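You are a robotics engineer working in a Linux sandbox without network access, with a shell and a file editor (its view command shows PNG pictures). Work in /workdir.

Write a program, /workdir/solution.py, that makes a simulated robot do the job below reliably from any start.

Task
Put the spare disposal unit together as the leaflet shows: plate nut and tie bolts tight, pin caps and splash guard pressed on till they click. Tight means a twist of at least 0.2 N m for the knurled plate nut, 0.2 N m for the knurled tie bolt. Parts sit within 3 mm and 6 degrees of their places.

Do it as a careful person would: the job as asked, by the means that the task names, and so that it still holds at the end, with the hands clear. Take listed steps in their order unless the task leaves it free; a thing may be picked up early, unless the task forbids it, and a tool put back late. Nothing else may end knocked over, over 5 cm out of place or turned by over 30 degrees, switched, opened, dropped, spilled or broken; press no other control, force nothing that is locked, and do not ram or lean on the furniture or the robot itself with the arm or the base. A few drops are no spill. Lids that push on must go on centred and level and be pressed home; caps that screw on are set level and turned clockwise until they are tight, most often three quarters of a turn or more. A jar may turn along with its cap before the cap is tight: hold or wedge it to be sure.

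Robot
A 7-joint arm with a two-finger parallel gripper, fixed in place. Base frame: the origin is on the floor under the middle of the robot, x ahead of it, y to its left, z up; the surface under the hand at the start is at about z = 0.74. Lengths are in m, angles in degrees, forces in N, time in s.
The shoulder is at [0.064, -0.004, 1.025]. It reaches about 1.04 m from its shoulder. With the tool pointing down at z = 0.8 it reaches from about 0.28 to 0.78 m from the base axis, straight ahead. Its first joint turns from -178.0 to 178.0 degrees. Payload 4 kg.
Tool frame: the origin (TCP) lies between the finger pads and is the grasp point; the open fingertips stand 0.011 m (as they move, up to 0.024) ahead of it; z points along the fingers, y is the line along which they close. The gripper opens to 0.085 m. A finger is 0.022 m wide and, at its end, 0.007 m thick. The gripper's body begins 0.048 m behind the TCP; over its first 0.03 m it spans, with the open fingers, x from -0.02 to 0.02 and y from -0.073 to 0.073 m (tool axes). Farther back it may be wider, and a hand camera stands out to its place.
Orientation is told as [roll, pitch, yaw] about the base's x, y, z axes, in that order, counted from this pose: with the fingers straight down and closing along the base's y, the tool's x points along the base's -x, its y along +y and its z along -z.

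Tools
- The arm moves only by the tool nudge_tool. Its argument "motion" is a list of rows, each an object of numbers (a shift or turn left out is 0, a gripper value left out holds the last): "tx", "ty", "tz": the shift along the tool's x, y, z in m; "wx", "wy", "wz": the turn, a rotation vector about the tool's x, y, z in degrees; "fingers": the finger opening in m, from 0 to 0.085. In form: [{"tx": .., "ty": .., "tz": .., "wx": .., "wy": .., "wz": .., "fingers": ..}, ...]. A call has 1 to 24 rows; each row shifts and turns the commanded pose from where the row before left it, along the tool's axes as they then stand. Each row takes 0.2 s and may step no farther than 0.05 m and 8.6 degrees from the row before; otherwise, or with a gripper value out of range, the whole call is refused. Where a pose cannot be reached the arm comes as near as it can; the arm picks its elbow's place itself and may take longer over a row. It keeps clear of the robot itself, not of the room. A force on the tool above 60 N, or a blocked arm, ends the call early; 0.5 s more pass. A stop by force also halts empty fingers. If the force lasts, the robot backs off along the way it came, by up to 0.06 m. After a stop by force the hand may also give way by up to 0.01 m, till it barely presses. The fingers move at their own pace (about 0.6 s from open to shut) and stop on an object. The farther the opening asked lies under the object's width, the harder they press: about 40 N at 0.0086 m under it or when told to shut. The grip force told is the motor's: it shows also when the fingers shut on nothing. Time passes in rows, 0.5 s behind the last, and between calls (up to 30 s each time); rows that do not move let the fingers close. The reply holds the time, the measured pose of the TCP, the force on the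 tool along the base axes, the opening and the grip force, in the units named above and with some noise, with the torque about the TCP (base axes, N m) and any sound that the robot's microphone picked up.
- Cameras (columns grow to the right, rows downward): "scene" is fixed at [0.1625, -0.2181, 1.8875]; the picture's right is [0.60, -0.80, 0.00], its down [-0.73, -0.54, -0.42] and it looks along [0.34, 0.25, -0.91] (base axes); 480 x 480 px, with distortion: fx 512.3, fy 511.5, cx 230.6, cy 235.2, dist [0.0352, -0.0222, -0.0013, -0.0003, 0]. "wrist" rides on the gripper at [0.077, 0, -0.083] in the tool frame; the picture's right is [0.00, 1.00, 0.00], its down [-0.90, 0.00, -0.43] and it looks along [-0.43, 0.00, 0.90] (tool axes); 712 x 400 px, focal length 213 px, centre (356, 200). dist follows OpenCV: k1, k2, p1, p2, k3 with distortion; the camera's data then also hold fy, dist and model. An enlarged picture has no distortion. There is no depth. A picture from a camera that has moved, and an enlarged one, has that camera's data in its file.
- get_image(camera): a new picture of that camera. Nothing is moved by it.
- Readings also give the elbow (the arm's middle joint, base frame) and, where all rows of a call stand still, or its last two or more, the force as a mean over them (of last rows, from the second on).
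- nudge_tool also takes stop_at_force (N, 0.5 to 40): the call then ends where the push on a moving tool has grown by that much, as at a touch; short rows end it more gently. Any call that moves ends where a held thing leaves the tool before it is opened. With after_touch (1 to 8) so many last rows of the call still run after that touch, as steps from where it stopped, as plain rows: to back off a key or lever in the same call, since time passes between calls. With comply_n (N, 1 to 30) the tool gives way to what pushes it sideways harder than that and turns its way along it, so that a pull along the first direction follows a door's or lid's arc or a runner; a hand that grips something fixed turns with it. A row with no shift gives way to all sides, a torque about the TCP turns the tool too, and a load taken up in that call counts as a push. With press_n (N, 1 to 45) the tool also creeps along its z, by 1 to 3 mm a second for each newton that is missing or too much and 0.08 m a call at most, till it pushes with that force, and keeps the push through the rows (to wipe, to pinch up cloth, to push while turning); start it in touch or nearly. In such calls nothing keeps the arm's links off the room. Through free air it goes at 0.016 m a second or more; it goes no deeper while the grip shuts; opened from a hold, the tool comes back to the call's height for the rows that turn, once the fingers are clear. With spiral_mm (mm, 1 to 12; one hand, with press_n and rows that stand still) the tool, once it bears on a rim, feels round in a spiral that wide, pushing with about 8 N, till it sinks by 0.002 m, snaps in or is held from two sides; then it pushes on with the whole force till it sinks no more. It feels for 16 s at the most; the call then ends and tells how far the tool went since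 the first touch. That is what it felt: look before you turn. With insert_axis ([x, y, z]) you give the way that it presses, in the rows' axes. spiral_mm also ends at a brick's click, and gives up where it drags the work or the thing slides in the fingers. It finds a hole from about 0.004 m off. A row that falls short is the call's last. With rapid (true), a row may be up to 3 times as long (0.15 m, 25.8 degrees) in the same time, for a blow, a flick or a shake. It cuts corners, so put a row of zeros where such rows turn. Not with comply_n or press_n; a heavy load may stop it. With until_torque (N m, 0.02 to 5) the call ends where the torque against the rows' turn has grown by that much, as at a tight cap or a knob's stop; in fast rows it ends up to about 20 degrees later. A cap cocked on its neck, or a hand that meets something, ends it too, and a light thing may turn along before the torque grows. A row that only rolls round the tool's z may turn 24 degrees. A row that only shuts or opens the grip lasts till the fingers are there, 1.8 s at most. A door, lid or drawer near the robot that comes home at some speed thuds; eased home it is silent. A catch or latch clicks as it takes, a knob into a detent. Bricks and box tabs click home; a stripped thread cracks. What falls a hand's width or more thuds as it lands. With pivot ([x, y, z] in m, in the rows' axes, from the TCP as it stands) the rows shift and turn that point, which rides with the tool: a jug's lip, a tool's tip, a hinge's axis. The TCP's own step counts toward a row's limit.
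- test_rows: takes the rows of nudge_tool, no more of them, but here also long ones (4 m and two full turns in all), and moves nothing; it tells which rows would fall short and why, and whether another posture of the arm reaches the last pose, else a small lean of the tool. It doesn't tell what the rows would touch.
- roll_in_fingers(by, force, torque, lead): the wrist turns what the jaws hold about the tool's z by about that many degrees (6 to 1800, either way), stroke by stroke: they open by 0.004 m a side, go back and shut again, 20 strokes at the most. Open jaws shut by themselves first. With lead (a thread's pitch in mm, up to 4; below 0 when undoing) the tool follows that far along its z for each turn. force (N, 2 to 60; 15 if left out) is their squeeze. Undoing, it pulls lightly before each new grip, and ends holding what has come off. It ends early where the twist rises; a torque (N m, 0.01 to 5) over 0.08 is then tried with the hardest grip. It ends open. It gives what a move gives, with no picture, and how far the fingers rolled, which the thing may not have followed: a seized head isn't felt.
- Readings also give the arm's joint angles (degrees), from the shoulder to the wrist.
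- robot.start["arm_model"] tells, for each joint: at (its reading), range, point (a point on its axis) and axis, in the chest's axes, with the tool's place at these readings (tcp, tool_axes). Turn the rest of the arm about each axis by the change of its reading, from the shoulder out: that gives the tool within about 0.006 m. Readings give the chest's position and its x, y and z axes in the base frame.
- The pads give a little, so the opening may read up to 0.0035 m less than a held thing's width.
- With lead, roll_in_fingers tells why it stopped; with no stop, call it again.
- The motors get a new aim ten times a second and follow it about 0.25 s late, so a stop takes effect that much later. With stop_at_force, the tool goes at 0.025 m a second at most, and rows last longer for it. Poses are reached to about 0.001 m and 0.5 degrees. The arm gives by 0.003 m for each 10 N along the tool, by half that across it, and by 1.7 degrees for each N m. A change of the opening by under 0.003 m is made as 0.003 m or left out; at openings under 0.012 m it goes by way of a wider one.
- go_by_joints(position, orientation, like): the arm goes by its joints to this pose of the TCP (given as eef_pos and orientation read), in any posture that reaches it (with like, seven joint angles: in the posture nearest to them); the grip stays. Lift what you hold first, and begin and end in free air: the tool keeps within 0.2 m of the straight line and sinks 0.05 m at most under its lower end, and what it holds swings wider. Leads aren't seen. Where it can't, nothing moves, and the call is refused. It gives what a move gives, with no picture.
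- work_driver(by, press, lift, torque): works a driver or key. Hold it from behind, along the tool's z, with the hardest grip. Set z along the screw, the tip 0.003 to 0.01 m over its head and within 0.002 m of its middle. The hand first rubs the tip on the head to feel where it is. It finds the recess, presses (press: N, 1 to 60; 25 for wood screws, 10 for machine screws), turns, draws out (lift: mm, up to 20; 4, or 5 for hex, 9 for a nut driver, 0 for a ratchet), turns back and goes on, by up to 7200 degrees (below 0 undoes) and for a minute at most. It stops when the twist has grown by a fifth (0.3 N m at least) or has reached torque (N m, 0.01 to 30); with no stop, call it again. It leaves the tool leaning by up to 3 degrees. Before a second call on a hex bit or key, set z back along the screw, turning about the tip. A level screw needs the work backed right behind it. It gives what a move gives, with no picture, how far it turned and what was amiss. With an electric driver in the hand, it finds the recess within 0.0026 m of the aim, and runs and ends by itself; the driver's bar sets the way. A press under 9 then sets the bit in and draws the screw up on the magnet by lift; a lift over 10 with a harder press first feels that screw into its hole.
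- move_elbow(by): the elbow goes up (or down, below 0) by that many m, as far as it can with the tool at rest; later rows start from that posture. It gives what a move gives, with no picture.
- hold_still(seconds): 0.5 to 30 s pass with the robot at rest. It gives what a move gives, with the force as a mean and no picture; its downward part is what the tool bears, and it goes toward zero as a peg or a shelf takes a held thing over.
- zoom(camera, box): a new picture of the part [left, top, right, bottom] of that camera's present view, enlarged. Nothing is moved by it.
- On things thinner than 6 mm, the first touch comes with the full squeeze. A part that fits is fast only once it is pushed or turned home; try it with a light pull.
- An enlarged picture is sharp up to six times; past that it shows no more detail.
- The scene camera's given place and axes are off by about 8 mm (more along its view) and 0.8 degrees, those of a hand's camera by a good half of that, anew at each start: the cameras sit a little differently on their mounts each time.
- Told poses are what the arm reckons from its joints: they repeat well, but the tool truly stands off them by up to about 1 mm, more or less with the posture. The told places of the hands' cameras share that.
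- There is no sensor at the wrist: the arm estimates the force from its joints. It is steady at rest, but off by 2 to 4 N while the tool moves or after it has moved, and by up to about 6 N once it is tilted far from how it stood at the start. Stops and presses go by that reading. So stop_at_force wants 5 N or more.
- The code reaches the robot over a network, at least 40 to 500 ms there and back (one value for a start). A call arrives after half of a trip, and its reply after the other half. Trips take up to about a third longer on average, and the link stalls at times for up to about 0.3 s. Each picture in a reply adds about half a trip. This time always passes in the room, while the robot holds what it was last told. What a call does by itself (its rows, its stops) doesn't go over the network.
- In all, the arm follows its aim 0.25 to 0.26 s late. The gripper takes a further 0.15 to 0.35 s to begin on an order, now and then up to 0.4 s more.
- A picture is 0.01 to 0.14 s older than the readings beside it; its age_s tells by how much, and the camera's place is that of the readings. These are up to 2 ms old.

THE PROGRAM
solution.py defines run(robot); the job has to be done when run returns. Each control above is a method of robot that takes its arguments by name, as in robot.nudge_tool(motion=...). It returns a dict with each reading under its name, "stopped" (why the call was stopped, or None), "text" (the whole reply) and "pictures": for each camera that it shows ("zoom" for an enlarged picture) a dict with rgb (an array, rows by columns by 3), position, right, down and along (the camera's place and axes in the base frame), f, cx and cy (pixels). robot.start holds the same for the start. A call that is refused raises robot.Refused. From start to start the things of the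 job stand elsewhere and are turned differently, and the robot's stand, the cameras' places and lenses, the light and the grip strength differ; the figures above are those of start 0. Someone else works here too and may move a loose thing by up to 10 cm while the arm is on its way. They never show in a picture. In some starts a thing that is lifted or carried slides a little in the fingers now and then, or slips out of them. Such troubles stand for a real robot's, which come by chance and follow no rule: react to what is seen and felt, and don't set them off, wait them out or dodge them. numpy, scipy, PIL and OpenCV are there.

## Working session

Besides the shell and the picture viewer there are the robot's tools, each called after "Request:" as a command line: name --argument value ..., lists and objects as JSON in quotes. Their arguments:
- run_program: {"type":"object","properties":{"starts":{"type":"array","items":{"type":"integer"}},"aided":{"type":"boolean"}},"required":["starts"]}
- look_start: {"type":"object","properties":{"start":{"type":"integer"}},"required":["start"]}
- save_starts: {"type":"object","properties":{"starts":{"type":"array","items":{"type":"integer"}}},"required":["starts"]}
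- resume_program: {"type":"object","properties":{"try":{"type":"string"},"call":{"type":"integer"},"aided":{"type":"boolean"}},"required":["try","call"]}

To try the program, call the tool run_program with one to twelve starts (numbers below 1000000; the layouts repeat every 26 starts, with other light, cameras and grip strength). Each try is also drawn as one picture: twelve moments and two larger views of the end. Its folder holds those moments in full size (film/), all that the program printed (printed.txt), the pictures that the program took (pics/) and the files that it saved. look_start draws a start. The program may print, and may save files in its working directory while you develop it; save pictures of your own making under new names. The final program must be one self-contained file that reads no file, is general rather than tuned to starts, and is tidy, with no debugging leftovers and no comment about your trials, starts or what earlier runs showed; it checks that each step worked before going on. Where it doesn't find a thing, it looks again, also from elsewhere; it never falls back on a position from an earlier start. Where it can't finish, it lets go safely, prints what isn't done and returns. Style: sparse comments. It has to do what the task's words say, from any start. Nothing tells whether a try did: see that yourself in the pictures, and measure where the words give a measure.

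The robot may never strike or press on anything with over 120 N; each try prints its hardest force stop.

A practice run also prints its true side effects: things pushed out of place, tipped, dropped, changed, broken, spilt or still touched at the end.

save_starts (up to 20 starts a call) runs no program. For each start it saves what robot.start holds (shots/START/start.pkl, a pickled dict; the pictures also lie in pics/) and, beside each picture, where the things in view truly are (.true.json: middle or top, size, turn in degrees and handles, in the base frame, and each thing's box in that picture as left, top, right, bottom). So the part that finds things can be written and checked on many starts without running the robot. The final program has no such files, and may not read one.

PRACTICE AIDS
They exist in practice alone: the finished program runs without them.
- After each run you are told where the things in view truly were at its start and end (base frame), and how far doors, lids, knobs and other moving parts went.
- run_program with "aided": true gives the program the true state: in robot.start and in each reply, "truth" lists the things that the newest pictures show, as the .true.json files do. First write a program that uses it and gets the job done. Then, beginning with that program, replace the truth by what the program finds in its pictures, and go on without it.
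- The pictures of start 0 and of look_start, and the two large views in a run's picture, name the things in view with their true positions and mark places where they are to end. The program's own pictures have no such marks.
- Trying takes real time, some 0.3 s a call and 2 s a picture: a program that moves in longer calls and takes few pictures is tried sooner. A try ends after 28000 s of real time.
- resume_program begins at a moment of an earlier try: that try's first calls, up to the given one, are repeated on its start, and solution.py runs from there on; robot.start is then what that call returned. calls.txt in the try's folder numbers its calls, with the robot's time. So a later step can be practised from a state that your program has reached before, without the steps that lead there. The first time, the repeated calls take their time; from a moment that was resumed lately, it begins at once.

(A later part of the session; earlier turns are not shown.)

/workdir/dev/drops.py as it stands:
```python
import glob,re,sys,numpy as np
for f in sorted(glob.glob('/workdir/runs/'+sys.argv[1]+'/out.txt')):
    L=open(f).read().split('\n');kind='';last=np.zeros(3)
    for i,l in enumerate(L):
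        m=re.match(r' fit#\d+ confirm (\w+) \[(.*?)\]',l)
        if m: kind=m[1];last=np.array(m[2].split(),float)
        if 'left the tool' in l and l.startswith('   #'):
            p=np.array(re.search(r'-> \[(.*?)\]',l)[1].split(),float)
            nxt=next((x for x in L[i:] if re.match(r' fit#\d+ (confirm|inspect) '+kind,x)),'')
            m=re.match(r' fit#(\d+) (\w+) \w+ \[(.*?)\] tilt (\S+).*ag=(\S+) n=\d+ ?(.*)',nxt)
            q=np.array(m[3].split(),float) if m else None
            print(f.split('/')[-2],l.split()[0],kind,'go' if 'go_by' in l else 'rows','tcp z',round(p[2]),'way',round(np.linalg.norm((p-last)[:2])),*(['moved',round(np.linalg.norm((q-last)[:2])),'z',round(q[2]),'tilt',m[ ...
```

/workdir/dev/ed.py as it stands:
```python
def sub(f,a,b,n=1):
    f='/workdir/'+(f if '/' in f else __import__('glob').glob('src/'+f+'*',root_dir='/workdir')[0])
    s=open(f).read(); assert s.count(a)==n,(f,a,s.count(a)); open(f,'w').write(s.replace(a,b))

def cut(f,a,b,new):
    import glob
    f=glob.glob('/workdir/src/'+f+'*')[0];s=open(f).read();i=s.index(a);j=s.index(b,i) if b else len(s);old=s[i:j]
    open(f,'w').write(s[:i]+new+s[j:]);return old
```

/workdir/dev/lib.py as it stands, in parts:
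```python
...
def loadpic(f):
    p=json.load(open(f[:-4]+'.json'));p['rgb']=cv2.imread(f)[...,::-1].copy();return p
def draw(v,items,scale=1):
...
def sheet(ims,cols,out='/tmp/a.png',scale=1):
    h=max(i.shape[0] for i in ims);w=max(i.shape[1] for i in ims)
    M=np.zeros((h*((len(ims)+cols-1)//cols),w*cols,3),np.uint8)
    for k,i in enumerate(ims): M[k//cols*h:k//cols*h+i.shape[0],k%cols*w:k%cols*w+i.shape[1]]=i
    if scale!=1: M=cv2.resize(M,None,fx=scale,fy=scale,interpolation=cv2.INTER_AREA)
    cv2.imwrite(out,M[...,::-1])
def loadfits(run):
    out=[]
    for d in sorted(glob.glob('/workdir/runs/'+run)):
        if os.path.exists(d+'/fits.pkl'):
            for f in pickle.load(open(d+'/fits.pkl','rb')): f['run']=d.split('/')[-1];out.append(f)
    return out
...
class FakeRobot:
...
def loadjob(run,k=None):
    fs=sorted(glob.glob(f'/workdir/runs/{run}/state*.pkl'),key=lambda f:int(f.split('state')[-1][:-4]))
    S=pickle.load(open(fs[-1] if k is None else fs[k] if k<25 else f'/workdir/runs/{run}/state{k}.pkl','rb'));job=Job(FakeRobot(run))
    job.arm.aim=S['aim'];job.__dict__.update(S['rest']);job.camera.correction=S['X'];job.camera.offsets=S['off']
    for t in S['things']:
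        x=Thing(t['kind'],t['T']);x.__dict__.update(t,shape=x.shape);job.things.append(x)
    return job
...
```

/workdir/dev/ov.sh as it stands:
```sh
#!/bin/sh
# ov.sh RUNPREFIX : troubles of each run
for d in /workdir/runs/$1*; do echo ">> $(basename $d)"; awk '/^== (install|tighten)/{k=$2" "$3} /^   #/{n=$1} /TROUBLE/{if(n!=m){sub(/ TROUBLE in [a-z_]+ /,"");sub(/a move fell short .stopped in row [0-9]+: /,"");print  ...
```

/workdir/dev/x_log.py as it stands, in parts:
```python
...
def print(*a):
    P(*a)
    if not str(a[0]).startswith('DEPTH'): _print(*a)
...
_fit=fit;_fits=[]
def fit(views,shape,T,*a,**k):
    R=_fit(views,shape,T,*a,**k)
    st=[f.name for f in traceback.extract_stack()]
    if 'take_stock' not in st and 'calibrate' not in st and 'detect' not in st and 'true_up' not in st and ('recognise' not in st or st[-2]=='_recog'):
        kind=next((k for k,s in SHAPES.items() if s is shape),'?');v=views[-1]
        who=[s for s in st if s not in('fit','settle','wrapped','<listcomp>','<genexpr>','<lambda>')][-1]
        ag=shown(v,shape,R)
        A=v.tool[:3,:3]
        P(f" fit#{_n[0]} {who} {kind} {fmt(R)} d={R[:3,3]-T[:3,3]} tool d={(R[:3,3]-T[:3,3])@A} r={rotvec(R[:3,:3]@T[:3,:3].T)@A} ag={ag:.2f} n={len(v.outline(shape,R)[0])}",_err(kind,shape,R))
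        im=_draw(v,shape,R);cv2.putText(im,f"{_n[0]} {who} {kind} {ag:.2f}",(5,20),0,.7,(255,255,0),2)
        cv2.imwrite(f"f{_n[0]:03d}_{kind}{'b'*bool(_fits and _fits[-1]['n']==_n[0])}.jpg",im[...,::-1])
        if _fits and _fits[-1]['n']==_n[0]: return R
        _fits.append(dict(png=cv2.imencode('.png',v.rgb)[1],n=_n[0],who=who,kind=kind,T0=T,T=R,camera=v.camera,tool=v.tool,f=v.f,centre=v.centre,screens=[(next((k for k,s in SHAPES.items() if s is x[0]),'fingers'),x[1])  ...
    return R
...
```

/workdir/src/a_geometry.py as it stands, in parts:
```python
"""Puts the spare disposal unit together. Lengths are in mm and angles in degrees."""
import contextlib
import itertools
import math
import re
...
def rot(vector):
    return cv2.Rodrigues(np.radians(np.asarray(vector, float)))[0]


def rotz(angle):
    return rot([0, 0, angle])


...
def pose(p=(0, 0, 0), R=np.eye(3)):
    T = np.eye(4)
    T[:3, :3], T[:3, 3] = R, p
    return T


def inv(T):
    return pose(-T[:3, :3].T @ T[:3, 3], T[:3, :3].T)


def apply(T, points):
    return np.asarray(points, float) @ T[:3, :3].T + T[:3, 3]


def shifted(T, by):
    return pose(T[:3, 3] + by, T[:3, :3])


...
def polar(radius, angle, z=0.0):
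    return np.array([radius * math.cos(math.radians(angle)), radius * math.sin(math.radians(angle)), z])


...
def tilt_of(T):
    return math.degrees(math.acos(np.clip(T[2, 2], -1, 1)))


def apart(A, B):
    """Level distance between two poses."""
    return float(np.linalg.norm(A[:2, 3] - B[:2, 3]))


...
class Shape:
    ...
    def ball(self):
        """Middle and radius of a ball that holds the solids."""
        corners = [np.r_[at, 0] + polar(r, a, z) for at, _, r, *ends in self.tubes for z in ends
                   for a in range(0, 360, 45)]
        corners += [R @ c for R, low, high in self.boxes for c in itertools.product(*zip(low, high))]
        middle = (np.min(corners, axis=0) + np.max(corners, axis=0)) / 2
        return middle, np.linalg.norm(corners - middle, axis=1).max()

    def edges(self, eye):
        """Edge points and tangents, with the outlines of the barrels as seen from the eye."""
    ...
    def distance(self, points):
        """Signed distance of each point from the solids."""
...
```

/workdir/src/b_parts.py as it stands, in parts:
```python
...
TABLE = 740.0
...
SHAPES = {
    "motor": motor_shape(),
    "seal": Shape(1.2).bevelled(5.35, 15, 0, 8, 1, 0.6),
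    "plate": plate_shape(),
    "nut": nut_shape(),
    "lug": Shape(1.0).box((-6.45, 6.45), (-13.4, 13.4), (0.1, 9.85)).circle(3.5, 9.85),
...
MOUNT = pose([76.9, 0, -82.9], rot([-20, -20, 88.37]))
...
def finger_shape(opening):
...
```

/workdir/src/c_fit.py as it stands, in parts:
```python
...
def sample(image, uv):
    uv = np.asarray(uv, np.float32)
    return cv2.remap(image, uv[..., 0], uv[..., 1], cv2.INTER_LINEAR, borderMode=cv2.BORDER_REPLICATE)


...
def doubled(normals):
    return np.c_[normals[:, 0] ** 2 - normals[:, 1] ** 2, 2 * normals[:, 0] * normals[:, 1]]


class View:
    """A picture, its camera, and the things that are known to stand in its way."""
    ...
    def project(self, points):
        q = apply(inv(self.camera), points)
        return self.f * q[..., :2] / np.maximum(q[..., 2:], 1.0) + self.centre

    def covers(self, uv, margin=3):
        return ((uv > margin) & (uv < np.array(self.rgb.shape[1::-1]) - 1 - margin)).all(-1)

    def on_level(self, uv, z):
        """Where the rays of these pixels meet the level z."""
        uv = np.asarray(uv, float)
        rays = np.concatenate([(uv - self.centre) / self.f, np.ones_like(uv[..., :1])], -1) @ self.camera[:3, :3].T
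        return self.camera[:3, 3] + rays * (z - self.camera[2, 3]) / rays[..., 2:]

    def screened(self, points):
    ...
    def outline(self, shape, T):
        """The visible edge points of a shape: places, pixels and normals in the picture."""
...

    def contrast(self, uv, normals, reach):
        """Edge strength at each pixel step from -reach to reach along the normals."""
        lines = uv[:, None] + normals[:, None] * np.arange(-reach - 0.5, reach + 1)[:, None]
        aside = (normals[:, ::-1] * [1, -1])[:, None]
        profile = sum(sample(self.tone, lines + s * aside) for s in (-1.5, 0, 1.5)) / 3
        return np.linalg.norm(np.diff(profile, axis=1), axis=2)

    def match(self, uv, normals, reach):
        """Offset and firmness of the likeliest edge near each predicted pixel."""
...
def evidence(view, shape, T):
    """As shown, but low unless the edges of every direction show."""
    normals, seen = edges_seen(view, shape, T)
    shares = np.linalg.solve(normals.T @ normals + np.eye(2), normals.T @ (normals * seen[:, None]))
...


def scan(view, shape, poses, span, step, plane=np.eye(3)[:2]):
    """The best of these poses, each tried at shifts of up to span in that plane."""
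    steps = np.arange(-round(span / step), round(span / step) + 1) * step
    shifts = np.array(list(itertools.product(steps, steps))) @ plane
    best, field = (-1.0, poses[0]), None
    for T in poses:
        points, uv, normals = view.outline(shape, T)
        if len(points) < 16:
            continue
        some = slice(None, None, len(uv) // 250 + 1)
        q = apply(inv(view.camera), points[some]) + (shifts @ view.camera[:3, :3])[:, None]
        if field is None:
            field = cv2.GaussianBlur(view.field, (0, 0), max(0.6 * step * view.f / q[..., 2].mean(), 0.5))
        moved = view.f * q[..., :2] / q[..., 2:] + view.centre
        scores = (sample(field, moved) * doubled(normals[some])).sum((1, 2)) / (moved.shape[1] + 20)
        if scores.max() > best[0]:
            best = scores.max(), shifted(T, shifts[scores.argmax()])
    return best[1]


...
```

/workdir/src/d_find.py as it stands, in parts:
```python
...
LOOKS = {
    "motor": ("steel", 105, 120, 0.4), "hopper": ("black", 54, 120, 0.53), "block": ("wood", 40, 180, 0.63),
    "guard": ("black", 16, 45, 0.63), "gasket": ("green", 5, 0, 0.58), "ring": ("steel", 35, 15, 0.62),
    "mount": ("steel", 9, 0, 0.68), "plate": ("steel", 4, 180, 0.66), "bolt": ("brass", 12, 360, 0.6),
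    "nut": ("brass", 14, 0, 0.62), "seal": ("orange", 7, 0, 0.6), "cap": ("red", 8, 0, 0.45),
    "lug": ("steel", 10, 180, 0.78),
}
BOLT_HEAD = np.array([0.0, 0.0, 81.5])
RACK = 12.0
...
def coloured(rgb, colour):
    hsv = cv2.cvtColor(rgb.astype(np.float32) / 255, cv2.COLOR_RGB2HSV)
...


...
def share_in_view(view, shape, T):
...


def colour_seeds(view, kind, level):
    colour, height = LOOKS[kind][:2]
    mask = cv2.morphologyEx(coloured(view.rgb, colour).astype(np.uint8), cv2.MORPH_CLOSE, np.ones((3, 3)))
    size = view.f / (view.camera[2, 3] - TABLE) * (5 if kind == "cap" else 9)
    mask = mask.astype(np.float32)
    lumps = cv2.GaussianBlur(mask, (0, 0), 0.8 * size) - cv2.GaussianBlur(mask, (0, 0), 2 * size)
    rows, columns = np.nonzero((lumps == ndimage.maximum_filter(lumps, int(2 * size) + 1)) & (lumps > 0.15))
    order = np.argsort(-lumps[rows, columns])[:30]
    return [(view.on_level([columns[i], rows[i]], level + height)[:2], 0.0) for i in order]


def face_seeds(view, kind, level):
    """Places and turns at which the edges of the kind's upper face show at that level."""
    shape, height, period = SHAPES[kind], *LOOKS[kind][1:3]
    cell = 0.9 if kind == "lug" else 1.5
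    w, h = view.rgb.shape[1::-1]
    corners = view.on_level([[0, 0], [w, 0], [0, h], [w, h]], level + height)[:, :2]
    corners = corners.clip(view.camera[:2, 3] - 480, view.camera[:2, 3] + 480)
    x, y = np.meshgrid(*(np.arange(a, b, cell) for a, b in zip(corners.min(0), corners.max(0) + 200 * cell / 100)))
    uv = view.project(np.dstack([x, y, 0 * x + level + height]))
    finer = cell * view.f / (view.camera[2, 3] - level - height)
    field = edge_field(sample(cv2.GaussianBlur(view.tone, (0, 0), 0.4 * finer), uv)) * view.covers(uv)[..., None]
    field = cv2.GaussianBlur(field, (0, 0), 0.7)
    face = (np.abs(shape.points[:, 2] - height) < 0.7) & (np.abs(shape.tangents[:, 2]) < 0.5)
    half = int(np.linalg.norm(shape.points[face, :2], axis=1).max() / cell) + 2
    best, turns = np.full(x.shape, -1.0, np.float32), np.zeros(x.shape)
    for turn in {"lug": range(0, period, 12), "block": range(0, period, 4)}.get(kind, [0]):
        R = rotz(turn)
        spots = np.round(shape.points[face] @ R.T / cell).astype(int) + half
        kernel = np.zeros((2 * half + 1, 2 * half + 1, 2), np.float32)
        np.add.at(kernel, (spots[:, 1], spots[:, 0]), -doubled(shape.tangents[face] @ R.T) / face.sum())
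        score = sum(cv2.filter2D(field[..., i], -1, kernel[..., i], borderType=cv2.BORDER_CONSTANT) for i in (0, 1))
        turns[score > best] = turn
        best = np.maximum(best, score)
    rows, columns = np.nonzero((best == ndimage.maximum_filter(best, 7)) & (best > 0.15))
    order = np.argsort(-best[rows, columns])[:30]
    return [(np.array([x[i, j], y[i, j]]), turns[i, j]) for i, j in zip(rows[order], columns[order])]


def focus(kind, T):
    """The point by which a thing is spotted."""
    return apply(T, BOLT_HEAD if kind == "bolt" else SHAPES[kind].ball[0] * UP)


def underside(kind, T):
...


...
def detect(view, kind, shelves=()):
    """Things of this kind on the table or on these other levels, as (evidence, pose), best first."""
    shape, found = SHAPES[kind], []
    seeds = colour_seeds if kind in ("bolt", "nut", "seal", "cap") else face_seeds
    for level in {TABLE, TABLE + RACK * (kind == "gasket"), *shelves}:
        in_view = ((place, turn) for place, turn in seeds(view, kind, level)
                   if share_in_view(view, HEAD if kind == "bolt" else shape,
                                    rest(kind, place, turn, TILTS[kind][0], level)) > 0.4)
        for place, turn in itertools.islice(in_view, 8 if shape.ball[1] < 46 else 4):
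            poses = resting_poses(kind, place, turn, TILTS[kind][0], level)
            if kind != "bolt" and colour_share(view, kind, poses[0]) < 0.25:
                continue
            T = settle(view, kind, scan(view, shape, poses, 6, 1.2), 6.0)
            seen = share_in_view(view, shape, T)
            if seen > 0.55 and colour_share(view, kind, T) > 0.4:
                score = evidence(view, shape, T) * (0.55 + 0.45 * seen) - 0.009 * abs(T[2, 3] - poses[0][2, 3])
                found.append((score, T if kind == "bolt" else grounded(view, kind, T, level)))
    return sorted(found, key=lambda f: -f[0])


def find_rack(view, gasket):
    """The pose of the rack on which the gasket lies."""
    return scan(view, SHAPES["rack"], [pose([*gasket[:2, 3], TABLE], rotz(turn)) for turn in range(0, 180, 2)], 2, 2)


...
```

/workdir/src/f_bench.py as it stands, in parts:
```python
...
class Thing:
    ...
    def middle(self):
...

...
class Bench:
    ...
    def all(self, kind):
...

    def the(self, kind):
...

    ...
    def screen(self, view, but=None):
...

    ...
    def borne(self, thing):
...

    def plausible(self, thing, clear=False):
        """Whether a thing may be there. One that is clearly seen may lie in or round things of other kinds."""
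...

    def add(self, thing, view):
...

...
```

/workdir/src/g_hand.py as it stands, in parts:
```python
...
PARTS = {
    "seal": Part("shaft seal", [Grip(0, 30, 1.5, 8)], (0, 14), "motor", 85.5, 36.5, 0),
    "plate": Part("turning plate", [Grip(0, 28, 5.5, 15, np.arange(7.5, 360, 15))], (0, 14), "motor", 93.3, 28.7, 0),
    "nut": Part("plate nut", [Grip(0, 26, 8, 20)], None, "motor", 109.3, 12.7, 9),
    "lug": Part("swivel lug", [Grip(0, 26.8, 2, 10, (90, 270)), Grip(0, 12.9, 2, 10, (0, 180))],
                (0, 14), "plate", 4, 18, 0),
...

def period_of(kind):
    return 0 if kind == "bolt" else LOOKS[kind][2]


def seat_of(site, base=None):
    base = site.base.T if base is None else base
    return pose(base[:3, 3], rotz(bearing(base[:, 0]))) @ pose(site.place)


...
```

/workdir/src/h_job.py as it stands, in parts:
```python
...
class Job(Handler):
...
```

```bash
cd /workdir/dev; python drops.py '02[13]_*'; python drops.py '020_*'; grep -h "left the tool" ../runs/023_start{20,24,79,92}/out.txt | grep "^   #" | cut -c1-130
```

```text
021_start14 #137 lug rows tcp z 910 way 1 moved 55 z 740 tilt 0.0 ag 0.91 err=[-0.2 -0.4 -0.1]
021_start14 #741 bolt rows tcp z 1006 way 4 moved 89 z 829 tilt 82.3 ag 0.32 err=[ -44.1 -102.   -45.4]
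021_start15 #229 gasket rows tcp z 822 way 56 moved 3 z 752 tilt 0.0 ag 0.83 err=[-0.6 -1.  -0.2]
021_start16 #548 guard rows tcp z 959 way 420 NOT FOUND
021_start17 #46 seal go tcp z 928 way 62 moved 46 z 740 tilt 0.0 ag 0.80 err=[ 0.7 -0.5  0.5]
021_start26 #115 lug rows tcp z 811 way 1 moved 297 z 740 tilt 0.0 ag 0.86 err=[-0.5  0.7 -0.2]
021_start26 #422 mount rows tcp z 814 way 49 moved 8 z 740 tilt 0.0 ag 0.78 err=[0.3 0.4 0.8]
021_start26 #438 mount rows tcp z 813 way 89 moved 18 z 740 tilt 0.0 ag 0.81 err=[-0.2  0.7  0.5]
021_start26 #457 mount rows tcp z 978 way 412 moved 459 z 930 tilt 0.3 ag 0.34 err=[-6.5  3.2  0.3]
021_start28 #626 guard rows tcp z 961 way 463 NOT FOUND
021_start29 #355 bolt rows tcp z 814 way 85 moved 8 z 743 tilt 82.6 ag 0.65 err=[-0.3 -1.1  0.2]
021_start29 #371 bolt rows tcp z 814 way 85 moved 5 z 743 tilt 82.6 ag 0.70 err=[-0.6 -0.3  0.3]
021_start29 #490 bolt rows tcp z 814 way 58 moved 17 z 743 tilt 82.6 ag 0.70 err=[-1.1 -0.1  0.4]
021_start29 #606 guard rows tcp z 818 way 209 moved 188 z 739 tilt 0.0 ag 0.94 err=[-1.3 -0.8 -0.7]
021_start29 #640 guard rows tcp z 965 way 241 NOT FOUND
021_start34 #486 guard rows tcp z 965 way 386 NOT FOUND
021_start35 #137 lug rows tcp z 919 way 1 moved 10 z 740 tilt 0.0 ag 0.87 err=[-0.9  0.5 -0.2]
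023_start20 #232 gasket rows tcp z 825 way 132 moved 109 z 749 tilt 7.6 ag 0.93 
023_start20 #253 gasket rows tcp z 813 way 57 moved 10 z 748 tilt 3.6 ag 0.84 
023_start23 #510 guard rows tcp z 957 way 498 NOT FOUND
023_start24 #353 bolt rows tcp z 814 way 88 moved 5 z 743 tilt 82.6 ag 0.63 
023_start79 #402 bolt rows tcp z 1010 way 516 moved 532 z 843 tilt 0.1 ag 0.21 
023_start79 #534 guard rows tcp z 815 way 231 moved 223 z 740 tilt 0.0 ag 0.95 
023_start92 #84 nut rows tcp z 817 way 0 moved 66 z 760 tilt 180.0 ag 0.32 
023_start92 #385 nut rows tcp z 799 way 6 NOT FOUND
023_start96 #559 guard rows tcp z 964 way 471 NOT FOUND
020_start11 #479 guard rows tcp z 966 way 371 NOT FOUND
020_start3 #53 seal rows tcp z 882 way 348 moved 349 z 825 tilt 0.2 ag 0.86 err=[-0.5 -0.2  0.3]
020_start3 #210 ring rows tcp z 946 way 306 moved 285 z 740 tilt 0.0 ag 0.82 err=[-0.3  0.6  0.6]
020_start3 #309 bolt rows tcp z 906 way 88 moved 395 z 743 tilt 82.6 ag 0.84 err=[ 0.5 -0.5  0.5]
020_start4 #466 guard rows tcp z 965 way 404 NOT FOUND
020_start44 #458 guard rows tcp z 965 way 469 NOT FOUND
020_start5 #488 guard rows tcp z 964 way 479 NOT FOUND
020_start8 #115 lug rows tcp z 810 way 0 moved 568 z 740 tilt 0.0 ag 0.90 err=[-0.3  0.4  0.1]
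020_start8 #360 bolt rows tcp z 932 way 86 moved 44 z 743 tilt 82.6 ag 0.75 err=[0.1 0.2 0.3]
   #232 t=587 6 rows  -> [623.3 259.6 825.2] F[-1.2, -0.6, -1.5] w=2.8/0 j3=-0 j7=64 stopped in row 6: the held thing left the too
   #253 t=647 4 rows  -> [649.5 265.3 812.8] F[-0.6, -1.8, -0.7] w=1.7/0 j3=-1 j7=56 stopped in row 3: the held thing left the too
   #353 t=746 4 rows  -> [ 428.5 -506.1  813.6] F[-0.2, 1.3, -0.9] w=13.9/0 j3=-7 j7=99 stopped in row 4: the held thing left the 
   #402 t=940 8 rows {'stop_at_force': 8} -> [ 436.5  -16.5 1010.2] F[1.5, 0.6, 0.8] w=13.4/0 j3=1 j7=-60 heard: thud| stopped in 
   #534 t=1866 10 rows  -> [ 556.2 -212.7  814.8] F[0.4, -0.3, 0.7] w=19.2/0 j3=-4 j7=-4 stopped in row 10: the held thing left th
   #84 t=193 4 rows  -> [164.1 355.3 817.4] F[0.6, -0.4, -0.4] w=14.8/0 j3=-3 j7=73 heard: thud| stopped in row 4: the held thing 
   #385 t=732 8 rows  -> [336.4 311.8 798.6] F[0.7, 0.0, -0.2] w=14.8/0 j3=1 j7=-35 stopped in row 3: the held thing left the tool
```

```bash
cd /workdir/dev; cat x_over.py; sh ov.sh 022 7 | cut -c1-110
```

```text
STEPS[:]=[s for s in STEPS if s[0].__name__!='tighten']
_carry=Job.carry;_todo={}
SETS=[dict(seal='o',lug='o',ring='o',bolt='o',cap='f'),dict(plate='o',cap='o',gasket='o',mount='o',nut='f'),dict(nut='o',hopper='o',guard='o',mount='o',lug='f')]
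def _dropping(self,site,end):
    arm,kind=self.arm,self.held.kind
    if 'rng' not in _todo:
        _todo['rng']=np.random.default_rng(int(abs(self.camera.correction[0,3])*1e5));_todo.update(SETS[_todo['rng'].integers(len(SETS))])
    rng=_todo['rng'];how=_todo.pop(kind,None) if site.base.on_unit else None
    if not how: return _carry(self,site,end)
    self.target=site
    if how=='o':
        self.bring_near(site.base)
        goal=raised(end,max(site.entry-site.release+12,self.over_unit(end)))@inv(self.grasp);off=polar(max(0,rng.uniform(-10,55)),rng.uniform(0,360),rng.uniform(0,25))
        goal=shifted(goal,off)@pose(R=rot([0,rng.uniform(-8,8),0]))
        self.travel(self.within_reach(raised(goal,6)))
    else:
        off=0;self.set_down(self.rests(self.held,0)[:0]+[raised(T,12) for T in self.rests(self.held,65)]);P('DROP flip',kind);_print('flip',kind);self.forget(self.all(kind)[[t.toppled for t in self.all(kind)].index(True)]);raise Trouble('flipped')
    arm.grip(self.width+6);arm.grip(max(0,self.width-9));P('DROP',kind,off);_print('drop',kind)
    raise Trouble('dropped')
Job.carry=_dropping
>> 022_start52
#90 install nut : dropped
#102 install lug : the hand has no room there
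#197 install lug : it does not go into its place
#498 install lug : the hand has no room there
#573 install lug : it does not go into its place
#574 install lug : the hand has no room there
Stopped, as the hand has no room there. Not done: install th
>> 022_start53
#61 install plate : it is not where it was
#83 install plate : dropped
#85 install plate : it is not seen in its place
#180 install plate : it was not found
Stopped, as it was not found. Not done: install the turning 
END real 642.787602186203 cpu 141.159405779
>> 022_start54
#73 install seal : dropped
#75 install seal : it is not seen in its place
#81 regrasp seal
#90 install seal : the fingers did not close on it
#95 regrasp seal
#104 install seal : the fingers did not close on it
#109 regrasp seal
>> 022_start56
#91 install nut : dropped
#93 install nut : it is not seen in its place
#99 regrasp nut
#116 install nut : it had to be moved first
#121 regrasp nut
#167 install lug : the hand has no room there
#316 install hopper : dropped
>> 022_start57
#90 install nut : dropped
#102 install lug : the hand has no room there
#231 install gasket : the held thing left the tool; the commanded pose i
#261 install gasket : the fingers did not close on it
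#271 install gasket : it lies otherwise than it seemed
#288 install gasket : it slipped out of the fingers
#305 install hopper : dropped
>> 022_start59
#49 install seal : dropped
#51 install seal : it is not seen in its place
#57 regrasp seal
#57 install seal : it lies where the hand cannot take it
#63 regrasp seal
#63 install seal : it lies where the hand cannot take it
#69 regrasp seal
>> 022_start62
#49 install seal : dropped
#51 install seal : it is not seen in its place
#125 install seal : it does not go into its place
#152 install seal : it is not seen in its place
#232 regrasp seal
#238 install seal : it is not where it was
#320 install seal : it was not found
>> 022_start63
#49 install seal : dropped
#51 install seal : it is not seen in its place
#133 install lug : dropped
#135 install lug : it is not seen in its place
#163 regrasp lug
#182 install lug : it had to be moved first
#219 install cap : the hand has no room there
>> 022_start65
#72 install plate : dropped
#74 install plate : it is not seen in its place
#208 install nut : flipped
#301 install cap : dropped
#303 install cap : it is not seen in its place
#331 regrasp cap
#341 install cap : the held thing left the tool; the commanded pose i
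>> 022_start66
#90 install nut : dropped
#92 install nut : it is not seen in its place
#98 regrasp nut
#113 install nut : it had to be moved first
#123 install nut : it lies otherwise than it seemed
#126 regrasp nut
#140 install nut : it had to be moved first
>> 022_start68
#61 install seal : the hand has no room there
#124 install nut : dropped
#126 install nut : it is not seen in its place
#175 install lug : the hand has no room there
#321 install hopper : dropped
#323 install hopper : it is not seen in its place
#410 install hopper : it was not found
>> 022_start70
#71 install plate : dropped
#73 install plate : it is not seen in its place
#185 install plate : it was not found
Stopped, as it was not found. Not done: install the turning 
END real 710.1863656044006 cpu 177.20824607
```

```bash
cd /workdir/dev; cat > cases.py <<'EOF'
from lib import *
def cases(pats):
    out=[]
    for pat in pats:
      for d in sorted(glob.glob('/workdir/runs/'+pat)):
        run=d.split('/')[-1];L=open(d+'/out.txt').read().split('\n');F=None
        for i,l in enumerate(L):
            m=re.match(r'== search (\w+) \(call (\d+)',l)
            if not m: continue
            kind,n=m[1],int(m[2]);end=n;found=True
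            for x in L[i+1:]:
                if x.startswith(' plan') or x.startswith('==') or 'TROUBLE' in x: found='TROUBLE' not in x;break
                q=re.match(r' +(?:fit)?#(\d+)',x)
                if q: end=int(q[1])
            pics=[f for f in sorted(glob.glob(d+'/pics/*_zoom.png')) if n<int(os.path.basename(f).split('_')[0])<=end+3 and abs(json.load(open(f[:-4]+'.json'))['f']-408)<3]
            F=F or loadfits(run)
            tr=[t for f in F if n<f['n']<=end+1 for t in f['truth']]
            out.append(dict(run=run,kind=kind,n=n,end=end,found=found,pics=pics,truth=tr))
    return out
def setup(c):
    ks=sorted(int(f.split('state')[-1][:-4]) for f in glob.glob(f"/workdir/runs/{c['run']}/state*.pkl"))
    job=loadjob(c['run'],max(k for k in ks if k<=c['n']));V=[]
    for f in c['pics']:
        p=loadpic(f);p['position']=np.array(p['position'])+np.median(job.camera.offsets,axis=0)
        v=View(p,job.camera.correction);v.screens=[(finger_shape(85),v.told@inv(MOUNT),.6)];V.append(v)
    C={tuple(t['centre']):t for t in c['truth'] if PARTS[c['kind']].name in t['name']};C=1000*np.array(list(C)).reshape(-1,3)
    same=job.all(c['kind'])
    gone=max(same,key=lambda t:min([np.linalg.norm(p-t.middle) for p in C],default=0)*(not t.on_unit));job.things.remove(gone)
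    left=[p for p in C if all(np.linalg.norm(p-t.middle)>8 for t in job.all(c['kind']))]
    return job,V,left
if __name__=='__main__':
    C=cases(['020_*','021_*','022_*','023_*']);pickle.dump(C,open('/tmp/cases.pkl','wb'))
    for i,c in enumerate(C):
        if len(c['pics'])>3: print(i,c['run'],c['kind'],c['n'],len(c['pics']),c['found'],list({(*np.round(1000*np.array(t['centre'])).astype(int).tolist(),t.get('tilt')) for t in c['truth'] if c['kind'] in PARTS and PARTS[c['kind']].name in t['name']})[:3])
EOF
PYTHONPATH=.:$PYTHONPATH python cases.py
```

```text
0 020_start1 lug 162 12 True [(526, 31, 842, 0), (542, 460, 745, 0)]
4 020_start3 bolt 460 17 False [(665, -69, 886, 0), (512, -209, 790, 5), (665, 70, 886, 0)]
5 020_start45 ring 199 19 True [(334, 796, 757, 0)]
6 020_start45 ring 357 21 True [(334, 796, 757, 0)]
7 020_start45 ring 509 22 True [(334, 796, 757, 0)]
8 020_start45 ring 665 22 True [(334, 796, 757, 0)]
9 020_start45 ring 814 22 True [(334, 796, 757, 0)]
10 020_start45 ring 965 22 False [(334, 796, 757, 0)]
23 020_start6 bolt 564 4 True [(615, 170, 886, 0), (388, -95, 748, 83), (615, 31, 886, 0)]
24 020_start6 bolt 593 4 True [(615, 170, 886, 0), (388, -95, 748, 83), (615, 31, 886, 0)]
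25 020_start6 bolt 615 4 True [(615, 170, 886, 0), (388, -95, 748, 83), (615, 31, 886, 0)]
26 020_start6 bolt 637 4 True [(615, 170, 886, 0), (388, -95, 748, 83), (615, 31, 886, 0)]
29 020_start8 bolt 400 16 False [(431, -98, 790, 5), (615, 170, 886, 0), (615, 31, 886, 0)]
32 021_start14 bolt 479 19 True [(484, 387, 880, 0), (351, 350, 880, 0), (385, 484, 880, 0)]
33 021_start14 bolt 603 22 True [(484, 387, 880, 0), (351, 350, 880, 0), (385, 484, 880, 0)]
34 021_start14 bolt 743 21 True [(389, 482, 880, 0), (483, 381, 880, 0), (348, 350, 880, 0)]
35 021_start14 bolt 880 4 True [(389, 482, 880, 0), (483, 381, 880, 0), (348, 350, 880, 0)]
41 021_start26 mount 462 14 False [(531, 148, 934, 26)]
54 022_start53 plate 88 17 False [(521, -18, 869, 17)]
65 022_start56 hopper 321 14 False [(491, 72, 793, 90)]
69 022_start57 hopper 310 16 True [(508, -399, 900, 11)]
71 022_start57 mount 610 14 True [(499, -391, 940, 6)]
72 022_start57 mount 749 20 True [(499, -391, 940, 6)]
73 022_start57 mount 876 22 True [(499, -391, 940, 6)]
74 022_start57 mount 1007 22 True [(499, -391, 940, 6)]
84 022_start62 seal 155 16 True [(567, 43, 839, 90)]
85 022_start62 seal 241 22 False [(567, 43, 839, 90)]
89 022_start63 ring 297 6 True [(579, 96, 862, 0)]
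90 022_start65 plate 77 17 True [(577, 38, 866, 48)]
106 022_start68 hopper 326 14 False [(554, -139, 791, 119)]
107 022_start70 plate 76 18 False [(376, 579, 856, 0)]
114 023_start25 bolt 78 20 False []
118 023_start92 nut 86 9 True []
119 023_start92 nut 152 4 True []
```

```bash
cd /workdir/dev; cat > /tmp/e.py <<'EOF'
from ed import sub,cut
cut('c_','def scan(view, shape','def fit(views','''def lattice(span, step, axes):
    steps = np.arange(-round(span / step), round(span / step) + 1) * step
    return np.array(list(itertools.product(steps, repeat=len(axes)))) @ axes


def agreement(view, shape, poses, shifts, step, most=250):
    """How well each pose, at each shift, lies on the picture's edges."""
    scores, field = np.zeros((len(poses), len(shifts))), None
    for row, T in zip(scores, poses):
        points, uv, normals = view.outline(shape, T)
        if len(points) < 16:
            continue
        some = slice(None, None, len(uv) // most + 1)
        q = np.float32(apply(inv(view.camera), points[some])) + np.float32(shifts @ view.camera[:3, :3])[:, None]
        if field is None:
            field = cv2.GaussianBlur(view.field, (0, 0), max(0.6 * step * view.f / float(q[..., 2].mean()), 0.5))
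        moved = view.f * q[..., :2] / q[..., 2:] + np.float32(view.centre)
        row += sample(field, moved).reshape(len(shifts), -1) @ doubled(normals[some]).ravel() / (moved.shape[1] + 20)
    return scores


def best_of(scores, poses, shifts):
    row, column = np.unravel_index(scores.argmax(), scores.shape)
    return shifted(poses[row], shifts[column]) if scores.max() > 0 else poses[0]


def scan(view, shape, poses, span, step, plane=np.eye(3)[:2]):
    """The best of these poses, each tried at shifts of up to span in that plane."""
    shifts = lattice(span, step, plane)
    return best_of(agreement(view, shape, poses, shifts, step), poses, shifts)


''')
sub('c_','''    def contrast(self, uv''','''    def unexplained(self):
        """A copy of the view without the edges of the known things."""
        view, known = copy.copy(self), np.zeros(self.rgb.shape[:2], np.uint8)
        for shape, T, _ in self.screens[1:]:
            view.screens = [s for s in self.screens if s[1] is not T]
            points, uv, normals = view.outline(shape, T)
            half = normals[:, ::-1] * [1, -1] * self.f * shape.spacing / np.linalg.norm(T[:3, 3] - self.camera[:3, 3])
            cv2.polylines(known, np.round(np.stack([uv - half, uv + half], 1)).astype(np.int32), False, 1, 4)
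        view.screens, view.field = self.screens, self.field * (1 - known)[..., None]
        return view

    def contrast(self, uv''')
sub('a_','import contextlib\n','import contextlib\nimport copy\n')
cut('d_','def colour_seeds(','def face_seeds(','''def colour_lumps(view, kind):
    """How much the picture looks like a lump of the kind's colour at each pixel, and the best such pixels."""
    mask = cv2.morphologyEx(coloured(view.rgb, LOOKS[kind][0]).astype(np.float32), cv2.MORPH_CLOSE, np.ones((3, 3)))
    size = view.f / (view.camera[2, 3] - TABLE) * (5 if kind == "cap" else 9)
    lumps = cv2.GaussianBlur(mask, (0, 0), 0.8 * size) - cv2.GaussianBlur(mask, (0, 0), 2 * size)
    rows, columns = np.nonzero((lumps == ndimage.maximum_filter(lumps, int(2 * size) + 1)) & (lumps > 0.15))
    return lumps, np.c_[columns, rows][np.argsort(-lumps[rows, columns])[:30]]


def colour_seeds(view, kind, level):
    return [(view.on_level(uv, level + LOOKS[kind][1])[:2], 0.0) for uv in colour_lumps(view, kind)[1]]


''')
sub('d_','seeds = colour_seeds if kind in ("bolt", "nut", "seal", "cap") else face_seeds','seeds = colour_seeds if kind in BRIGHT else face_seeds')
sub('d_','BOLT_HEAD = ','BRIGHT = ("bolt", "nut", "seal", "cap")\nBOLT_HEAD = ')
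sub('d_','def find_rack(','''def crossings(views, kind):
    """Points on rays of the first view at which the others, too, show a lump of the kind's colour."""
    lumps, spots = zip(*(colour_lumps(view, kind) for view in views))
    found = []
    for uv in spots[0]:
        ray = np.array([views[0].on_level(uv, TABLE + height) for height in range(4, 210, 2)])
        scores = np.sort([sample(image, view.project(ray)[None])[0] * view.covers(view.project(ray))
                          for view, image in zip(views, lumps)], axis=0)[-3:-1].mean(0)
        point = ray[scores.argmax()]
        if scores.max() > 0.1 and all(s.distance(apply(inv(T), [point])) > -1 for s, T, _ in views[0].screens):
            found.append((scores.max(), point))
    return [point for _, point in sorted(found, key=lambda f: -f[0])[:2]]


def tilts(step, most):
    """Turns that tilt an upright axis to all sides by up to that much, about a step apart."""
    return [rot(polar(tilt, side)) for tilt in np.arange(0, most + 1, step)
            for side in np.linspace(0, 360, 2 + int(360 * math.sin(math.radians(tilt)) / step))[1:]]


def propped(views, kind, point, span):
    """The best fit near that point, in several views, of a thing that may lie at any height and tilt."""
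    shape, centre = SHAPES[kind], focus(kind, np.eye(4))
    views, T = [view.unexplained() for view in views], pose(point - centre)
    coarse, period = 9 if kind == "bolt" else 12 if shape.ball[1] > 30 else 20, period_of(kind)
    rounds = [(tilts(coarse, 180 if kind in BRIGHT else 48), span, span / (2 if kind in BRIGHT else 9)),
              (tilts(coarse / 3, coarse), 6, 2), ([rotz(turn) for turn in range(0, period + 1, 3)], 2, 2),
              (tilts(coarse / 9, coarse / 3), 2, 1)]
    for turns, span, step in rounds:
        poses, shifts = [T @ pose(centre - R @ centre, R) for R in turns], lattice(span, step, np.eye(3))
        T = best_of(sum(agreement(view, shape, poses, shifts, step, 120) for view in views), poses, shifts)
    return fit(views, shape, T, [2, 2, 2, 3, 3, 3], (3, 2, 2), pivot=focus(kind, T))


def find_rack(''')
old=cut('g_','def period_of(kind)','def seat_of(','')
sub('d_','def focus(kind, T):',old+'def focus(kind, T):')
EOF
PYTHONPATH=. python /tmp/e.py; cat > t_prop.py <<'EOF'
from cases import *
import time
C=pickle.load(open('/tmp/cases.pkl','rb'))
def one(i):
    c=C[i];kind=c['kind']
    if i==114:
        job=Job(FakeRobot(c['run']));job.camera.correction=pose([-1.49,-3.43,1.82],rot([-.18,-.27,-.04]));left=[np.array([433,-267,770])]
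        f=[f for f in loadfits(c['run'])][0];job.things=[Thing(k,T) for k,T in f['screens'][1:]]
        p=loadpic(sorted(glob.glob(f"/workdir/runs/{c['run']}/pics/{f['n']:03d}*.png"))[0]);off=(f['camera']@inv(job.camera.correction))[:3,3]/1000-p['position'];V=[]
        for x in c['pics']:
            p=loadpic(x);p['position']=np.array(p['position'])+off;v=View(p,job.camera.correction);v.screens=[(finger_shape(85),v.told@inv(MOUNT),.6)];V.append(v)
    else: job,V,left=setup(c)
    out=[];ims=[];t0=time.time()
    for n in range(3,len(V)+1 if i==114 else 5):
        W=[job.screen(v) for v in V[:n][::-1]]
        top=max(t.points[:,2].max() for t in job.things if t.on_unit)
        seeds=[(p,7) for p in crossings(W[:6],kind)] if kind in BRIGHT else [(np.r_[job.the('motor').T[:2,3],top+SHAPES[kind].ball[0][2]-5],54)]
        for p,span in seeds:
            U=[v for v in W if v.covers(v.project(p),20)][:4]
            if len(U)<2: continue
            T=propped(U,kind,p,span);t=Thing(kind,T)
            out.append(f"n={n} {t.middle.round()} tilt {tilt_of(T):.0f} ev {np.round([evidence(v,t.shape,T) for v in U],2)} borne {job.borne(t)} plaus {job.plausible(t)}")
            uv=U[0].project(t.middle);im=draw(U[0],[(t.shape,T)],2);im=np.pad(im,((200,200),(200,200),(0,0)));x,y=(2*uv).astype(int).clip(0);ims.append(im[y:y+400,x:x+400])
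    return i,c,left,out,ims[-1:],time.time()-t0
from multiprocessing import Pool
cv2.setNumThreads(1);I=[]
for i,c,left,out,ims,t in Pool(2).map(one,[int(a) for a in sys.argv[1:]],1):
    print(i,c['run'],c['kind'],np.round(left[:1]),f'{t:.0f}s');[print('   ',o) for o in out[:12]];I+=ims
sheet(I,4)
EOF
PYTHONPATH=.:$PYTHONPATH python t_prop.py 114 41 54 69 71 84 89 90 107 4 29
```

```text
114 023_start25 bolt [[ 433 -267  770]] 41s
    n=4 [ 642. -314.  743.] tilt 12 ev [0.28 0.26] borne True plaus True
    n=6 [803. -97. 720.] tilt 36 ev [0.26 0.06] borne True plaus True
    n=7 [780.  43. 692.] tilt 7 ev [0.44 0.61] borne True plaus True
    n=9 [ 747. -207.  777.] tilt 76 ev [0.26 0.15 0.15] borne False plaus False
    n=9 [ 629. -314.  739.] tilt 57 ev [0.11 0.28 0.19] borne True plaus True
    n=13 [ 613. -288.  711.] tilt 55 ev [0.32 0.22 0.35 0.21] borne True plaus True
41 021_start26 mount [[531. 148. 934.]] 7s
    n=4 [462. 179. 974.] tilt 42 ev [0.   0.29] borne False plaus False
54 022_start53 plate [[521. -18. 869.]] 15s
    n=3 [520. -18. 868.] tilt 17 ev [0.9  0.89] borne True plaus True
    n=4 [520. -18. 868.] tilt 17 ev [0.9  0.89] borne True plaus True
69 022_start57 hopper [[ 508. -399.  900.]] 37s
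    n=3 [ 508. -399.  900.] tilt 11 ev [0.89 0.85 0.86] borne True plaus True
    n=4 [ 508. -399.  900.] tilt 11 ev [0.88 0.89 0.85 0.86] borne True plaus True
71 022_start57 mount [[ 499. -391.  940.]] 32s
    n=3 [ 499. -392.  939.] tilt 6 ev [0.68 0.94 0.9 ] borne True plaus True
    n=4 [ 498. -392.  939.] tilt 6 ev [0.76 0.84 0.94 0.89] borne True plaus True
84 022_start62 seal [[567.  43. 839.]] 3s
    n=4 [567.  41. 839.] tilt 92 ev [0.85 0.85 0.88] borne True plaus True
89 022_start63 ring [[579.  96. 862.]] 20s
    n=3 [583.  97. 858.] tilt 23 ev [0.37 0.39] borne True plaus True
    n=4 [583.  97. 858.] tilt 23 ev [0.37 0.39] borne True plaus True
90 022_start65 plate [[577.  38. 866.]] 18s
    n=3 [577.  38. 866.] tilt 48 ev [0.83 0.91] borne True plaus True
    n=4 [577.  38. 866.] tilt 48 ev [0.83 0.91] borne True plaus True
107 022_start70 plate [[376. 579. 856.]] 19s
    n=3 [375. 580. 856.] tilt 1 ev [0.93 0.95] borne True plaus True
    n=4 [375. 580. 856.] tilt 0 ev [0.91 0.92 0.95] borne True plaus True
4 020_start3 bolt [[665. -69. 886.]] 11s
    n=4 [ 520. -215.  736.] tilt 2 ev [0. 0. 0.] borne True plaus False
    n=4 [ 485. -254.  757.] tilt 85 ev [0.21 0.15 0.18] borne True plaus False
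29 020_start8 bolt [[431. -98. 790.]] 13s
    n=3 [341.  54. 785.] tilt 149 ev [0.23 0.17] borne True plaus True
    n=4 [ 448. -147.  779.] tilt 145 ev [0.24 0.23 0.16 0.3 ] borne True plaus False
    n=4 [446. -97. 919.] tilt 28 ev [0.22 0.22 0.18] borne False plaus False
```

```bash
cd /workdir/dev; cat > /tmp/t.py <<'EOF'
from cases import *
C=pickle.load(open('/tmp/cases.pkl','rb'));ims=[]
print([os.path.basename(p)[:3] for p in C[114]['pics']])
for i,ks in((114,(2,3,6)),(4,(0,1,2)),(29,(0,1,2))):
    for k in ks:
        v=View(loadpic(C[i]['pics'][k]));l,sp=colour_lumps(v,'bolt');im=v.rgb.copy();im[coloured(v.rgb,'brass')]=(0,0,255)
        for j,p in enumerate(sp[:12]): cv2.putText(im,f'{l[p[1],p[0]]:.2f}',tuple(map(int,p+8)),0,.6,(255,0,0),2)
        ims.append(im)
sheet(ims,3,scale=.7)
EOF
PYTHONPATH=.:$PYTHONPATH python /tmp/t.py
```

```text
['080', '083', '087', '090', '093', '098', '105', '111', '116', '120', '128', '132', '138', '143', '146', '149', '154', '157', '161', '165']
```

View /tmp/a.png

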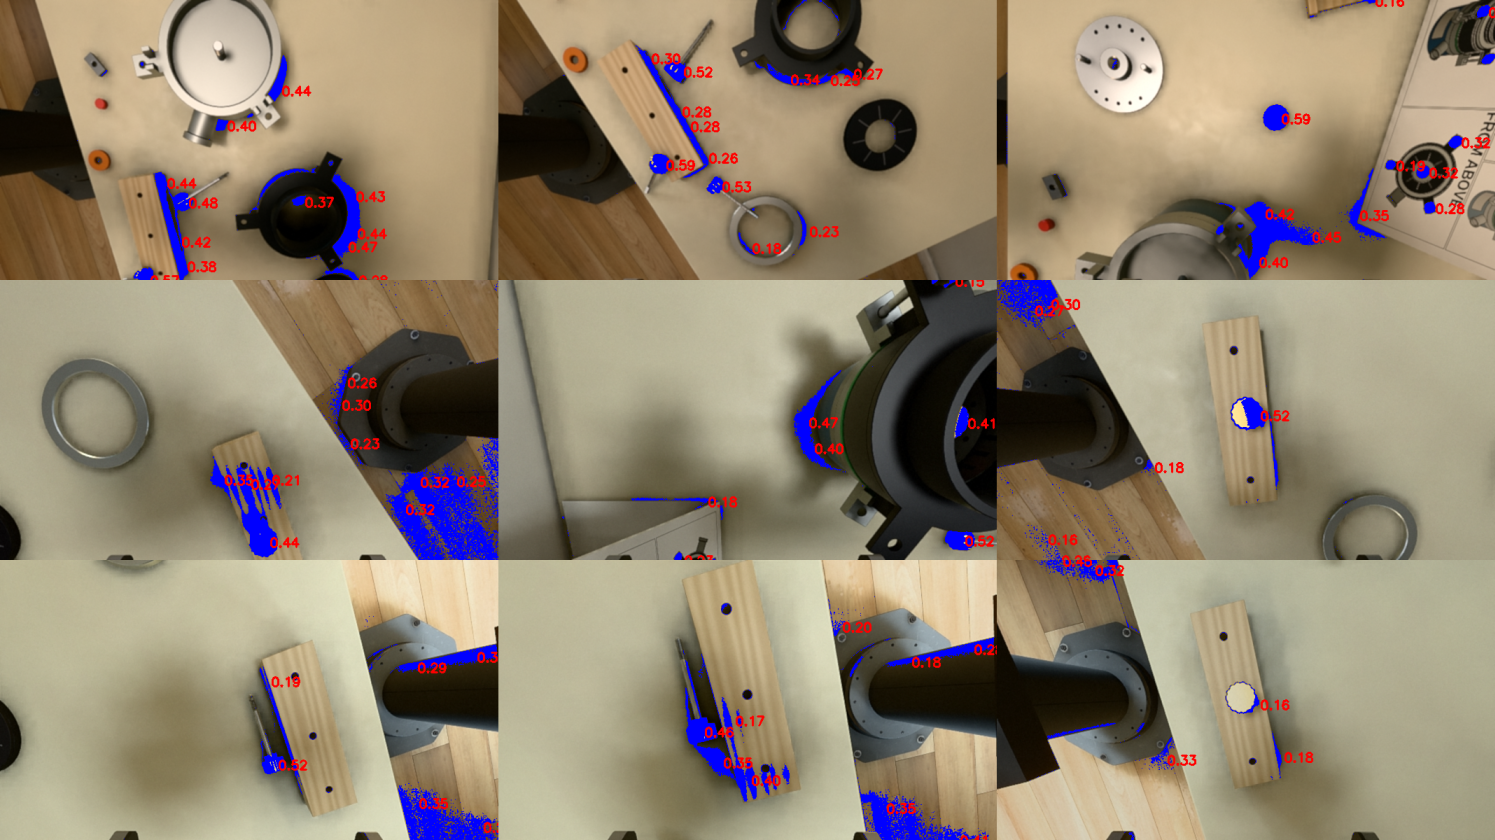

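```bash
cd /workdir/dev; cat > /tmp/e.py <<'EOF'
from ed import sub,cut
cut('d_','def crossings(','def tilts(','''def crossings(views, kind):
    """Free points on rays of the first view at which others, too, show a lump of the kind's colour, best first."""
    lumps, spots = zip(*(colour_lumps(view, kind) for view in views))
    found = []
    for uv in spots[0][:12]:
        ray = np.array([views[0].on_level(uv, TABLE + height) for height in range(4, 210, 2)])
        open_to = np.array([view.covers(view.project(ray), 12) & ~view.screened(ray) for view in views])
        scores = np.array([sample(image, view.project(ray)[None])[0] for view, image in zip(views, lumps)])
        scores = (scores * open_to).sum(0) / (open_to.sum(0) + 0.5) * (open_to.sum(0) > 1) * open_to[0]
        found.append((scores.max(), ray[scores.argmax()]))
    return [point for score, point in sorted(found, key=lambda f: -f[0]) if score > 0.2]


''')
EOF
PYTHONPATH=. python /tmp/e.py; sed -i "s/off=(f\['camera'\].*;V=\[\]/off=0;V=[]/; s/crossings(W\[:6\],kind)/crossings(W,kind)[:2]/" t_prop.py; PYTHONPATH=.:$PYTHONPATH python t_prop.py 114 84 4 29 | cut -c1-120
```

```text
114 023_start25 bolt [[ 433 -267  770]] 125s
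    n=4 [ 540. -193.  845.] tilt 13 ev [0.26 0.27] borne False plaus False
    n=4 [ 502. -146.  715.] tilt 23 ev [0.32 0.25] borne True plaus False
    n=5 [ 446. -250.  757.] tilt 22 ev [0.56 0.67] borne True plaus True
    n=5 [ 517. -349.  729.] tilt 34 ev [0.37 0.27] borne True plaus True
    n=6 [659.  14. 793.] tilt 97 ev [0.21 0.18] borne True plaus False
    n=6 [661. -11. 805.] tilt 93 ev [0.25 0.24 0.11] borne True plaus False
    n=7 [691. 163. 731.] tilt 14 ev [0.54 0.51 0.22] borne True plaus False
    n=7 [683.  46. 876.] tilt 18 ev [0.18 0.12] borne False plaus False
    n=8 [693. 171. 709.] tilt 16 ev [0.33 0.45 0.44 0.15] borne True plaus True
    n=9 [ 513. -136.  725.] tilt 42 ev [0.22 0.37 0.36] borne True plaus True
    n=9 [696. -43. 728.] tilt 53 ev [0.2  0.12 0.23 0.15] borne True plaus True
    n=10 [ 514. -203.  727.] tilt 53 ev [0.18 0.17 0.21 0.18] borne True plaus True
84 022_start62 seal [[567.  43. 839.]] 2s
    n=4 [567.  41. 839.] tilt 88 ev [0.83 0.83 0.9 ] borne True plaus True
4 020_start3 bolt [[665. -69. 886.]] 12s
    n=3 [ 517. -208.  762.] tilt 3 ev [0.66 0.2 ] borne True plaus True
    n=4 [ 521. -217.  738.] tilt 4 ev [0.52 0.44 0.28] borne True plaus False
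    n=4 [ 485. -254.  757.] tilt 85 ev [0.21 0.15 0.18] borne True plaus False
29 020_start8 bolt [[431. -98. 790.]] 9s
    n=3 [341.  54. 785.] tilt 149 ev [0.23 0.17] borne True plaus True
    n=4 [ 448. -147.  779.] tilt 145 ev [0.24 0.23 0.16 0.3 ] borne True plaus False
```

```bash
cd /workdir/dev; cat > /tmp/e.py <<'EOF'
from ed import sub,cut
cut('d_','def propped(','def find_rack(','''def propped(views, kind, point, span):
    """The best fit near that point, in several views, of a thing that may lie at any height and tilt."""
    shape, centre = SHAPES[kind], focus(kind, np.eye(4))
    views, T = [view.unexplained() for view in views], pose(point - centre)
    coarse = 7 if kind == "bolt" else 20 if kind in BRIGHT else 12
    rounds = [(tilts(coarse, 180 if kind in BRIGHT else 48), span, span / (2 if kind in BRIGHT else 9)),
              (tilts(coarse / 3, 2 * coarse), 6, 2), ([rotz(turn) for turn in range(0, period_of(kind) + 1, 3)], 2, 2),
              (tilts(coarse / 9, coarse / 3), 2, 1)]
    for turns, span, step in rounds:
        poses, shifts = [T @ pose(centre - R @ centre, R) for R in turns], lattice(span, step, np.eye(3))
        poses = [P for P in poses if underside(kind, P) > TABLE - span - 2] or [T]
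        sunk = TABLE - 2 - np.add.outer([underside(kind, P) for P in poses], shifts[:, 2])
        scores = sum(agreement(view, shape, poses, shifts, step, 120)
                     * np.sqrt([[share_in_view(view, shape, P)] for P in poses]) for view in views)
        T = best_of(scores * (sunk < step), poses, shifts)
    return fit(views, shape, T, [2, 2, 2, 3, 3, 3], (3, 2, 2), pivot=focus(kind, T))


''')
EOF
PYTHONPATH=. python /tmp/e.py; sed -i "s/for n in range(3,len(V)+1 if i==114 else 5)/for n in ((5,11,12) if i==114 else (3,4))/; s/crossings(W,kind)\[:2\]/crossings(W,kind)[:1]/; s/ims\[-1:\]/ims[-3:]/" t_prop.py; PYTHONPATH=.:$PYTHONPATH python t_prop.py 114 89 | cut -c1-120
```

```text
114 023_start25 bolt [[ 433 -267  770]] 31s
    n=5 [ 434. -265.  769.] tilt 49 ev [0.81 0.78] borne True plaus True
    n=11 [ 434. -266.  769.] tilt 50 ev [0.69 0.78 0.78] borne True plaus True
    n=12 [ 434. -266.  770.] tilt 51 ev [0.71 0.79 0.74 0.81] borne True plaus True
89 022_start63 ring [[579.  96. 862.]] 25s
    n=3 [580.  96. 863.] tilt 1 ev [0.77 0.8 ] borne True plaus True
    n=4 [580.  96. 863.] tilt 1 ev [0.77 0.8 ] borne True plaus True
```

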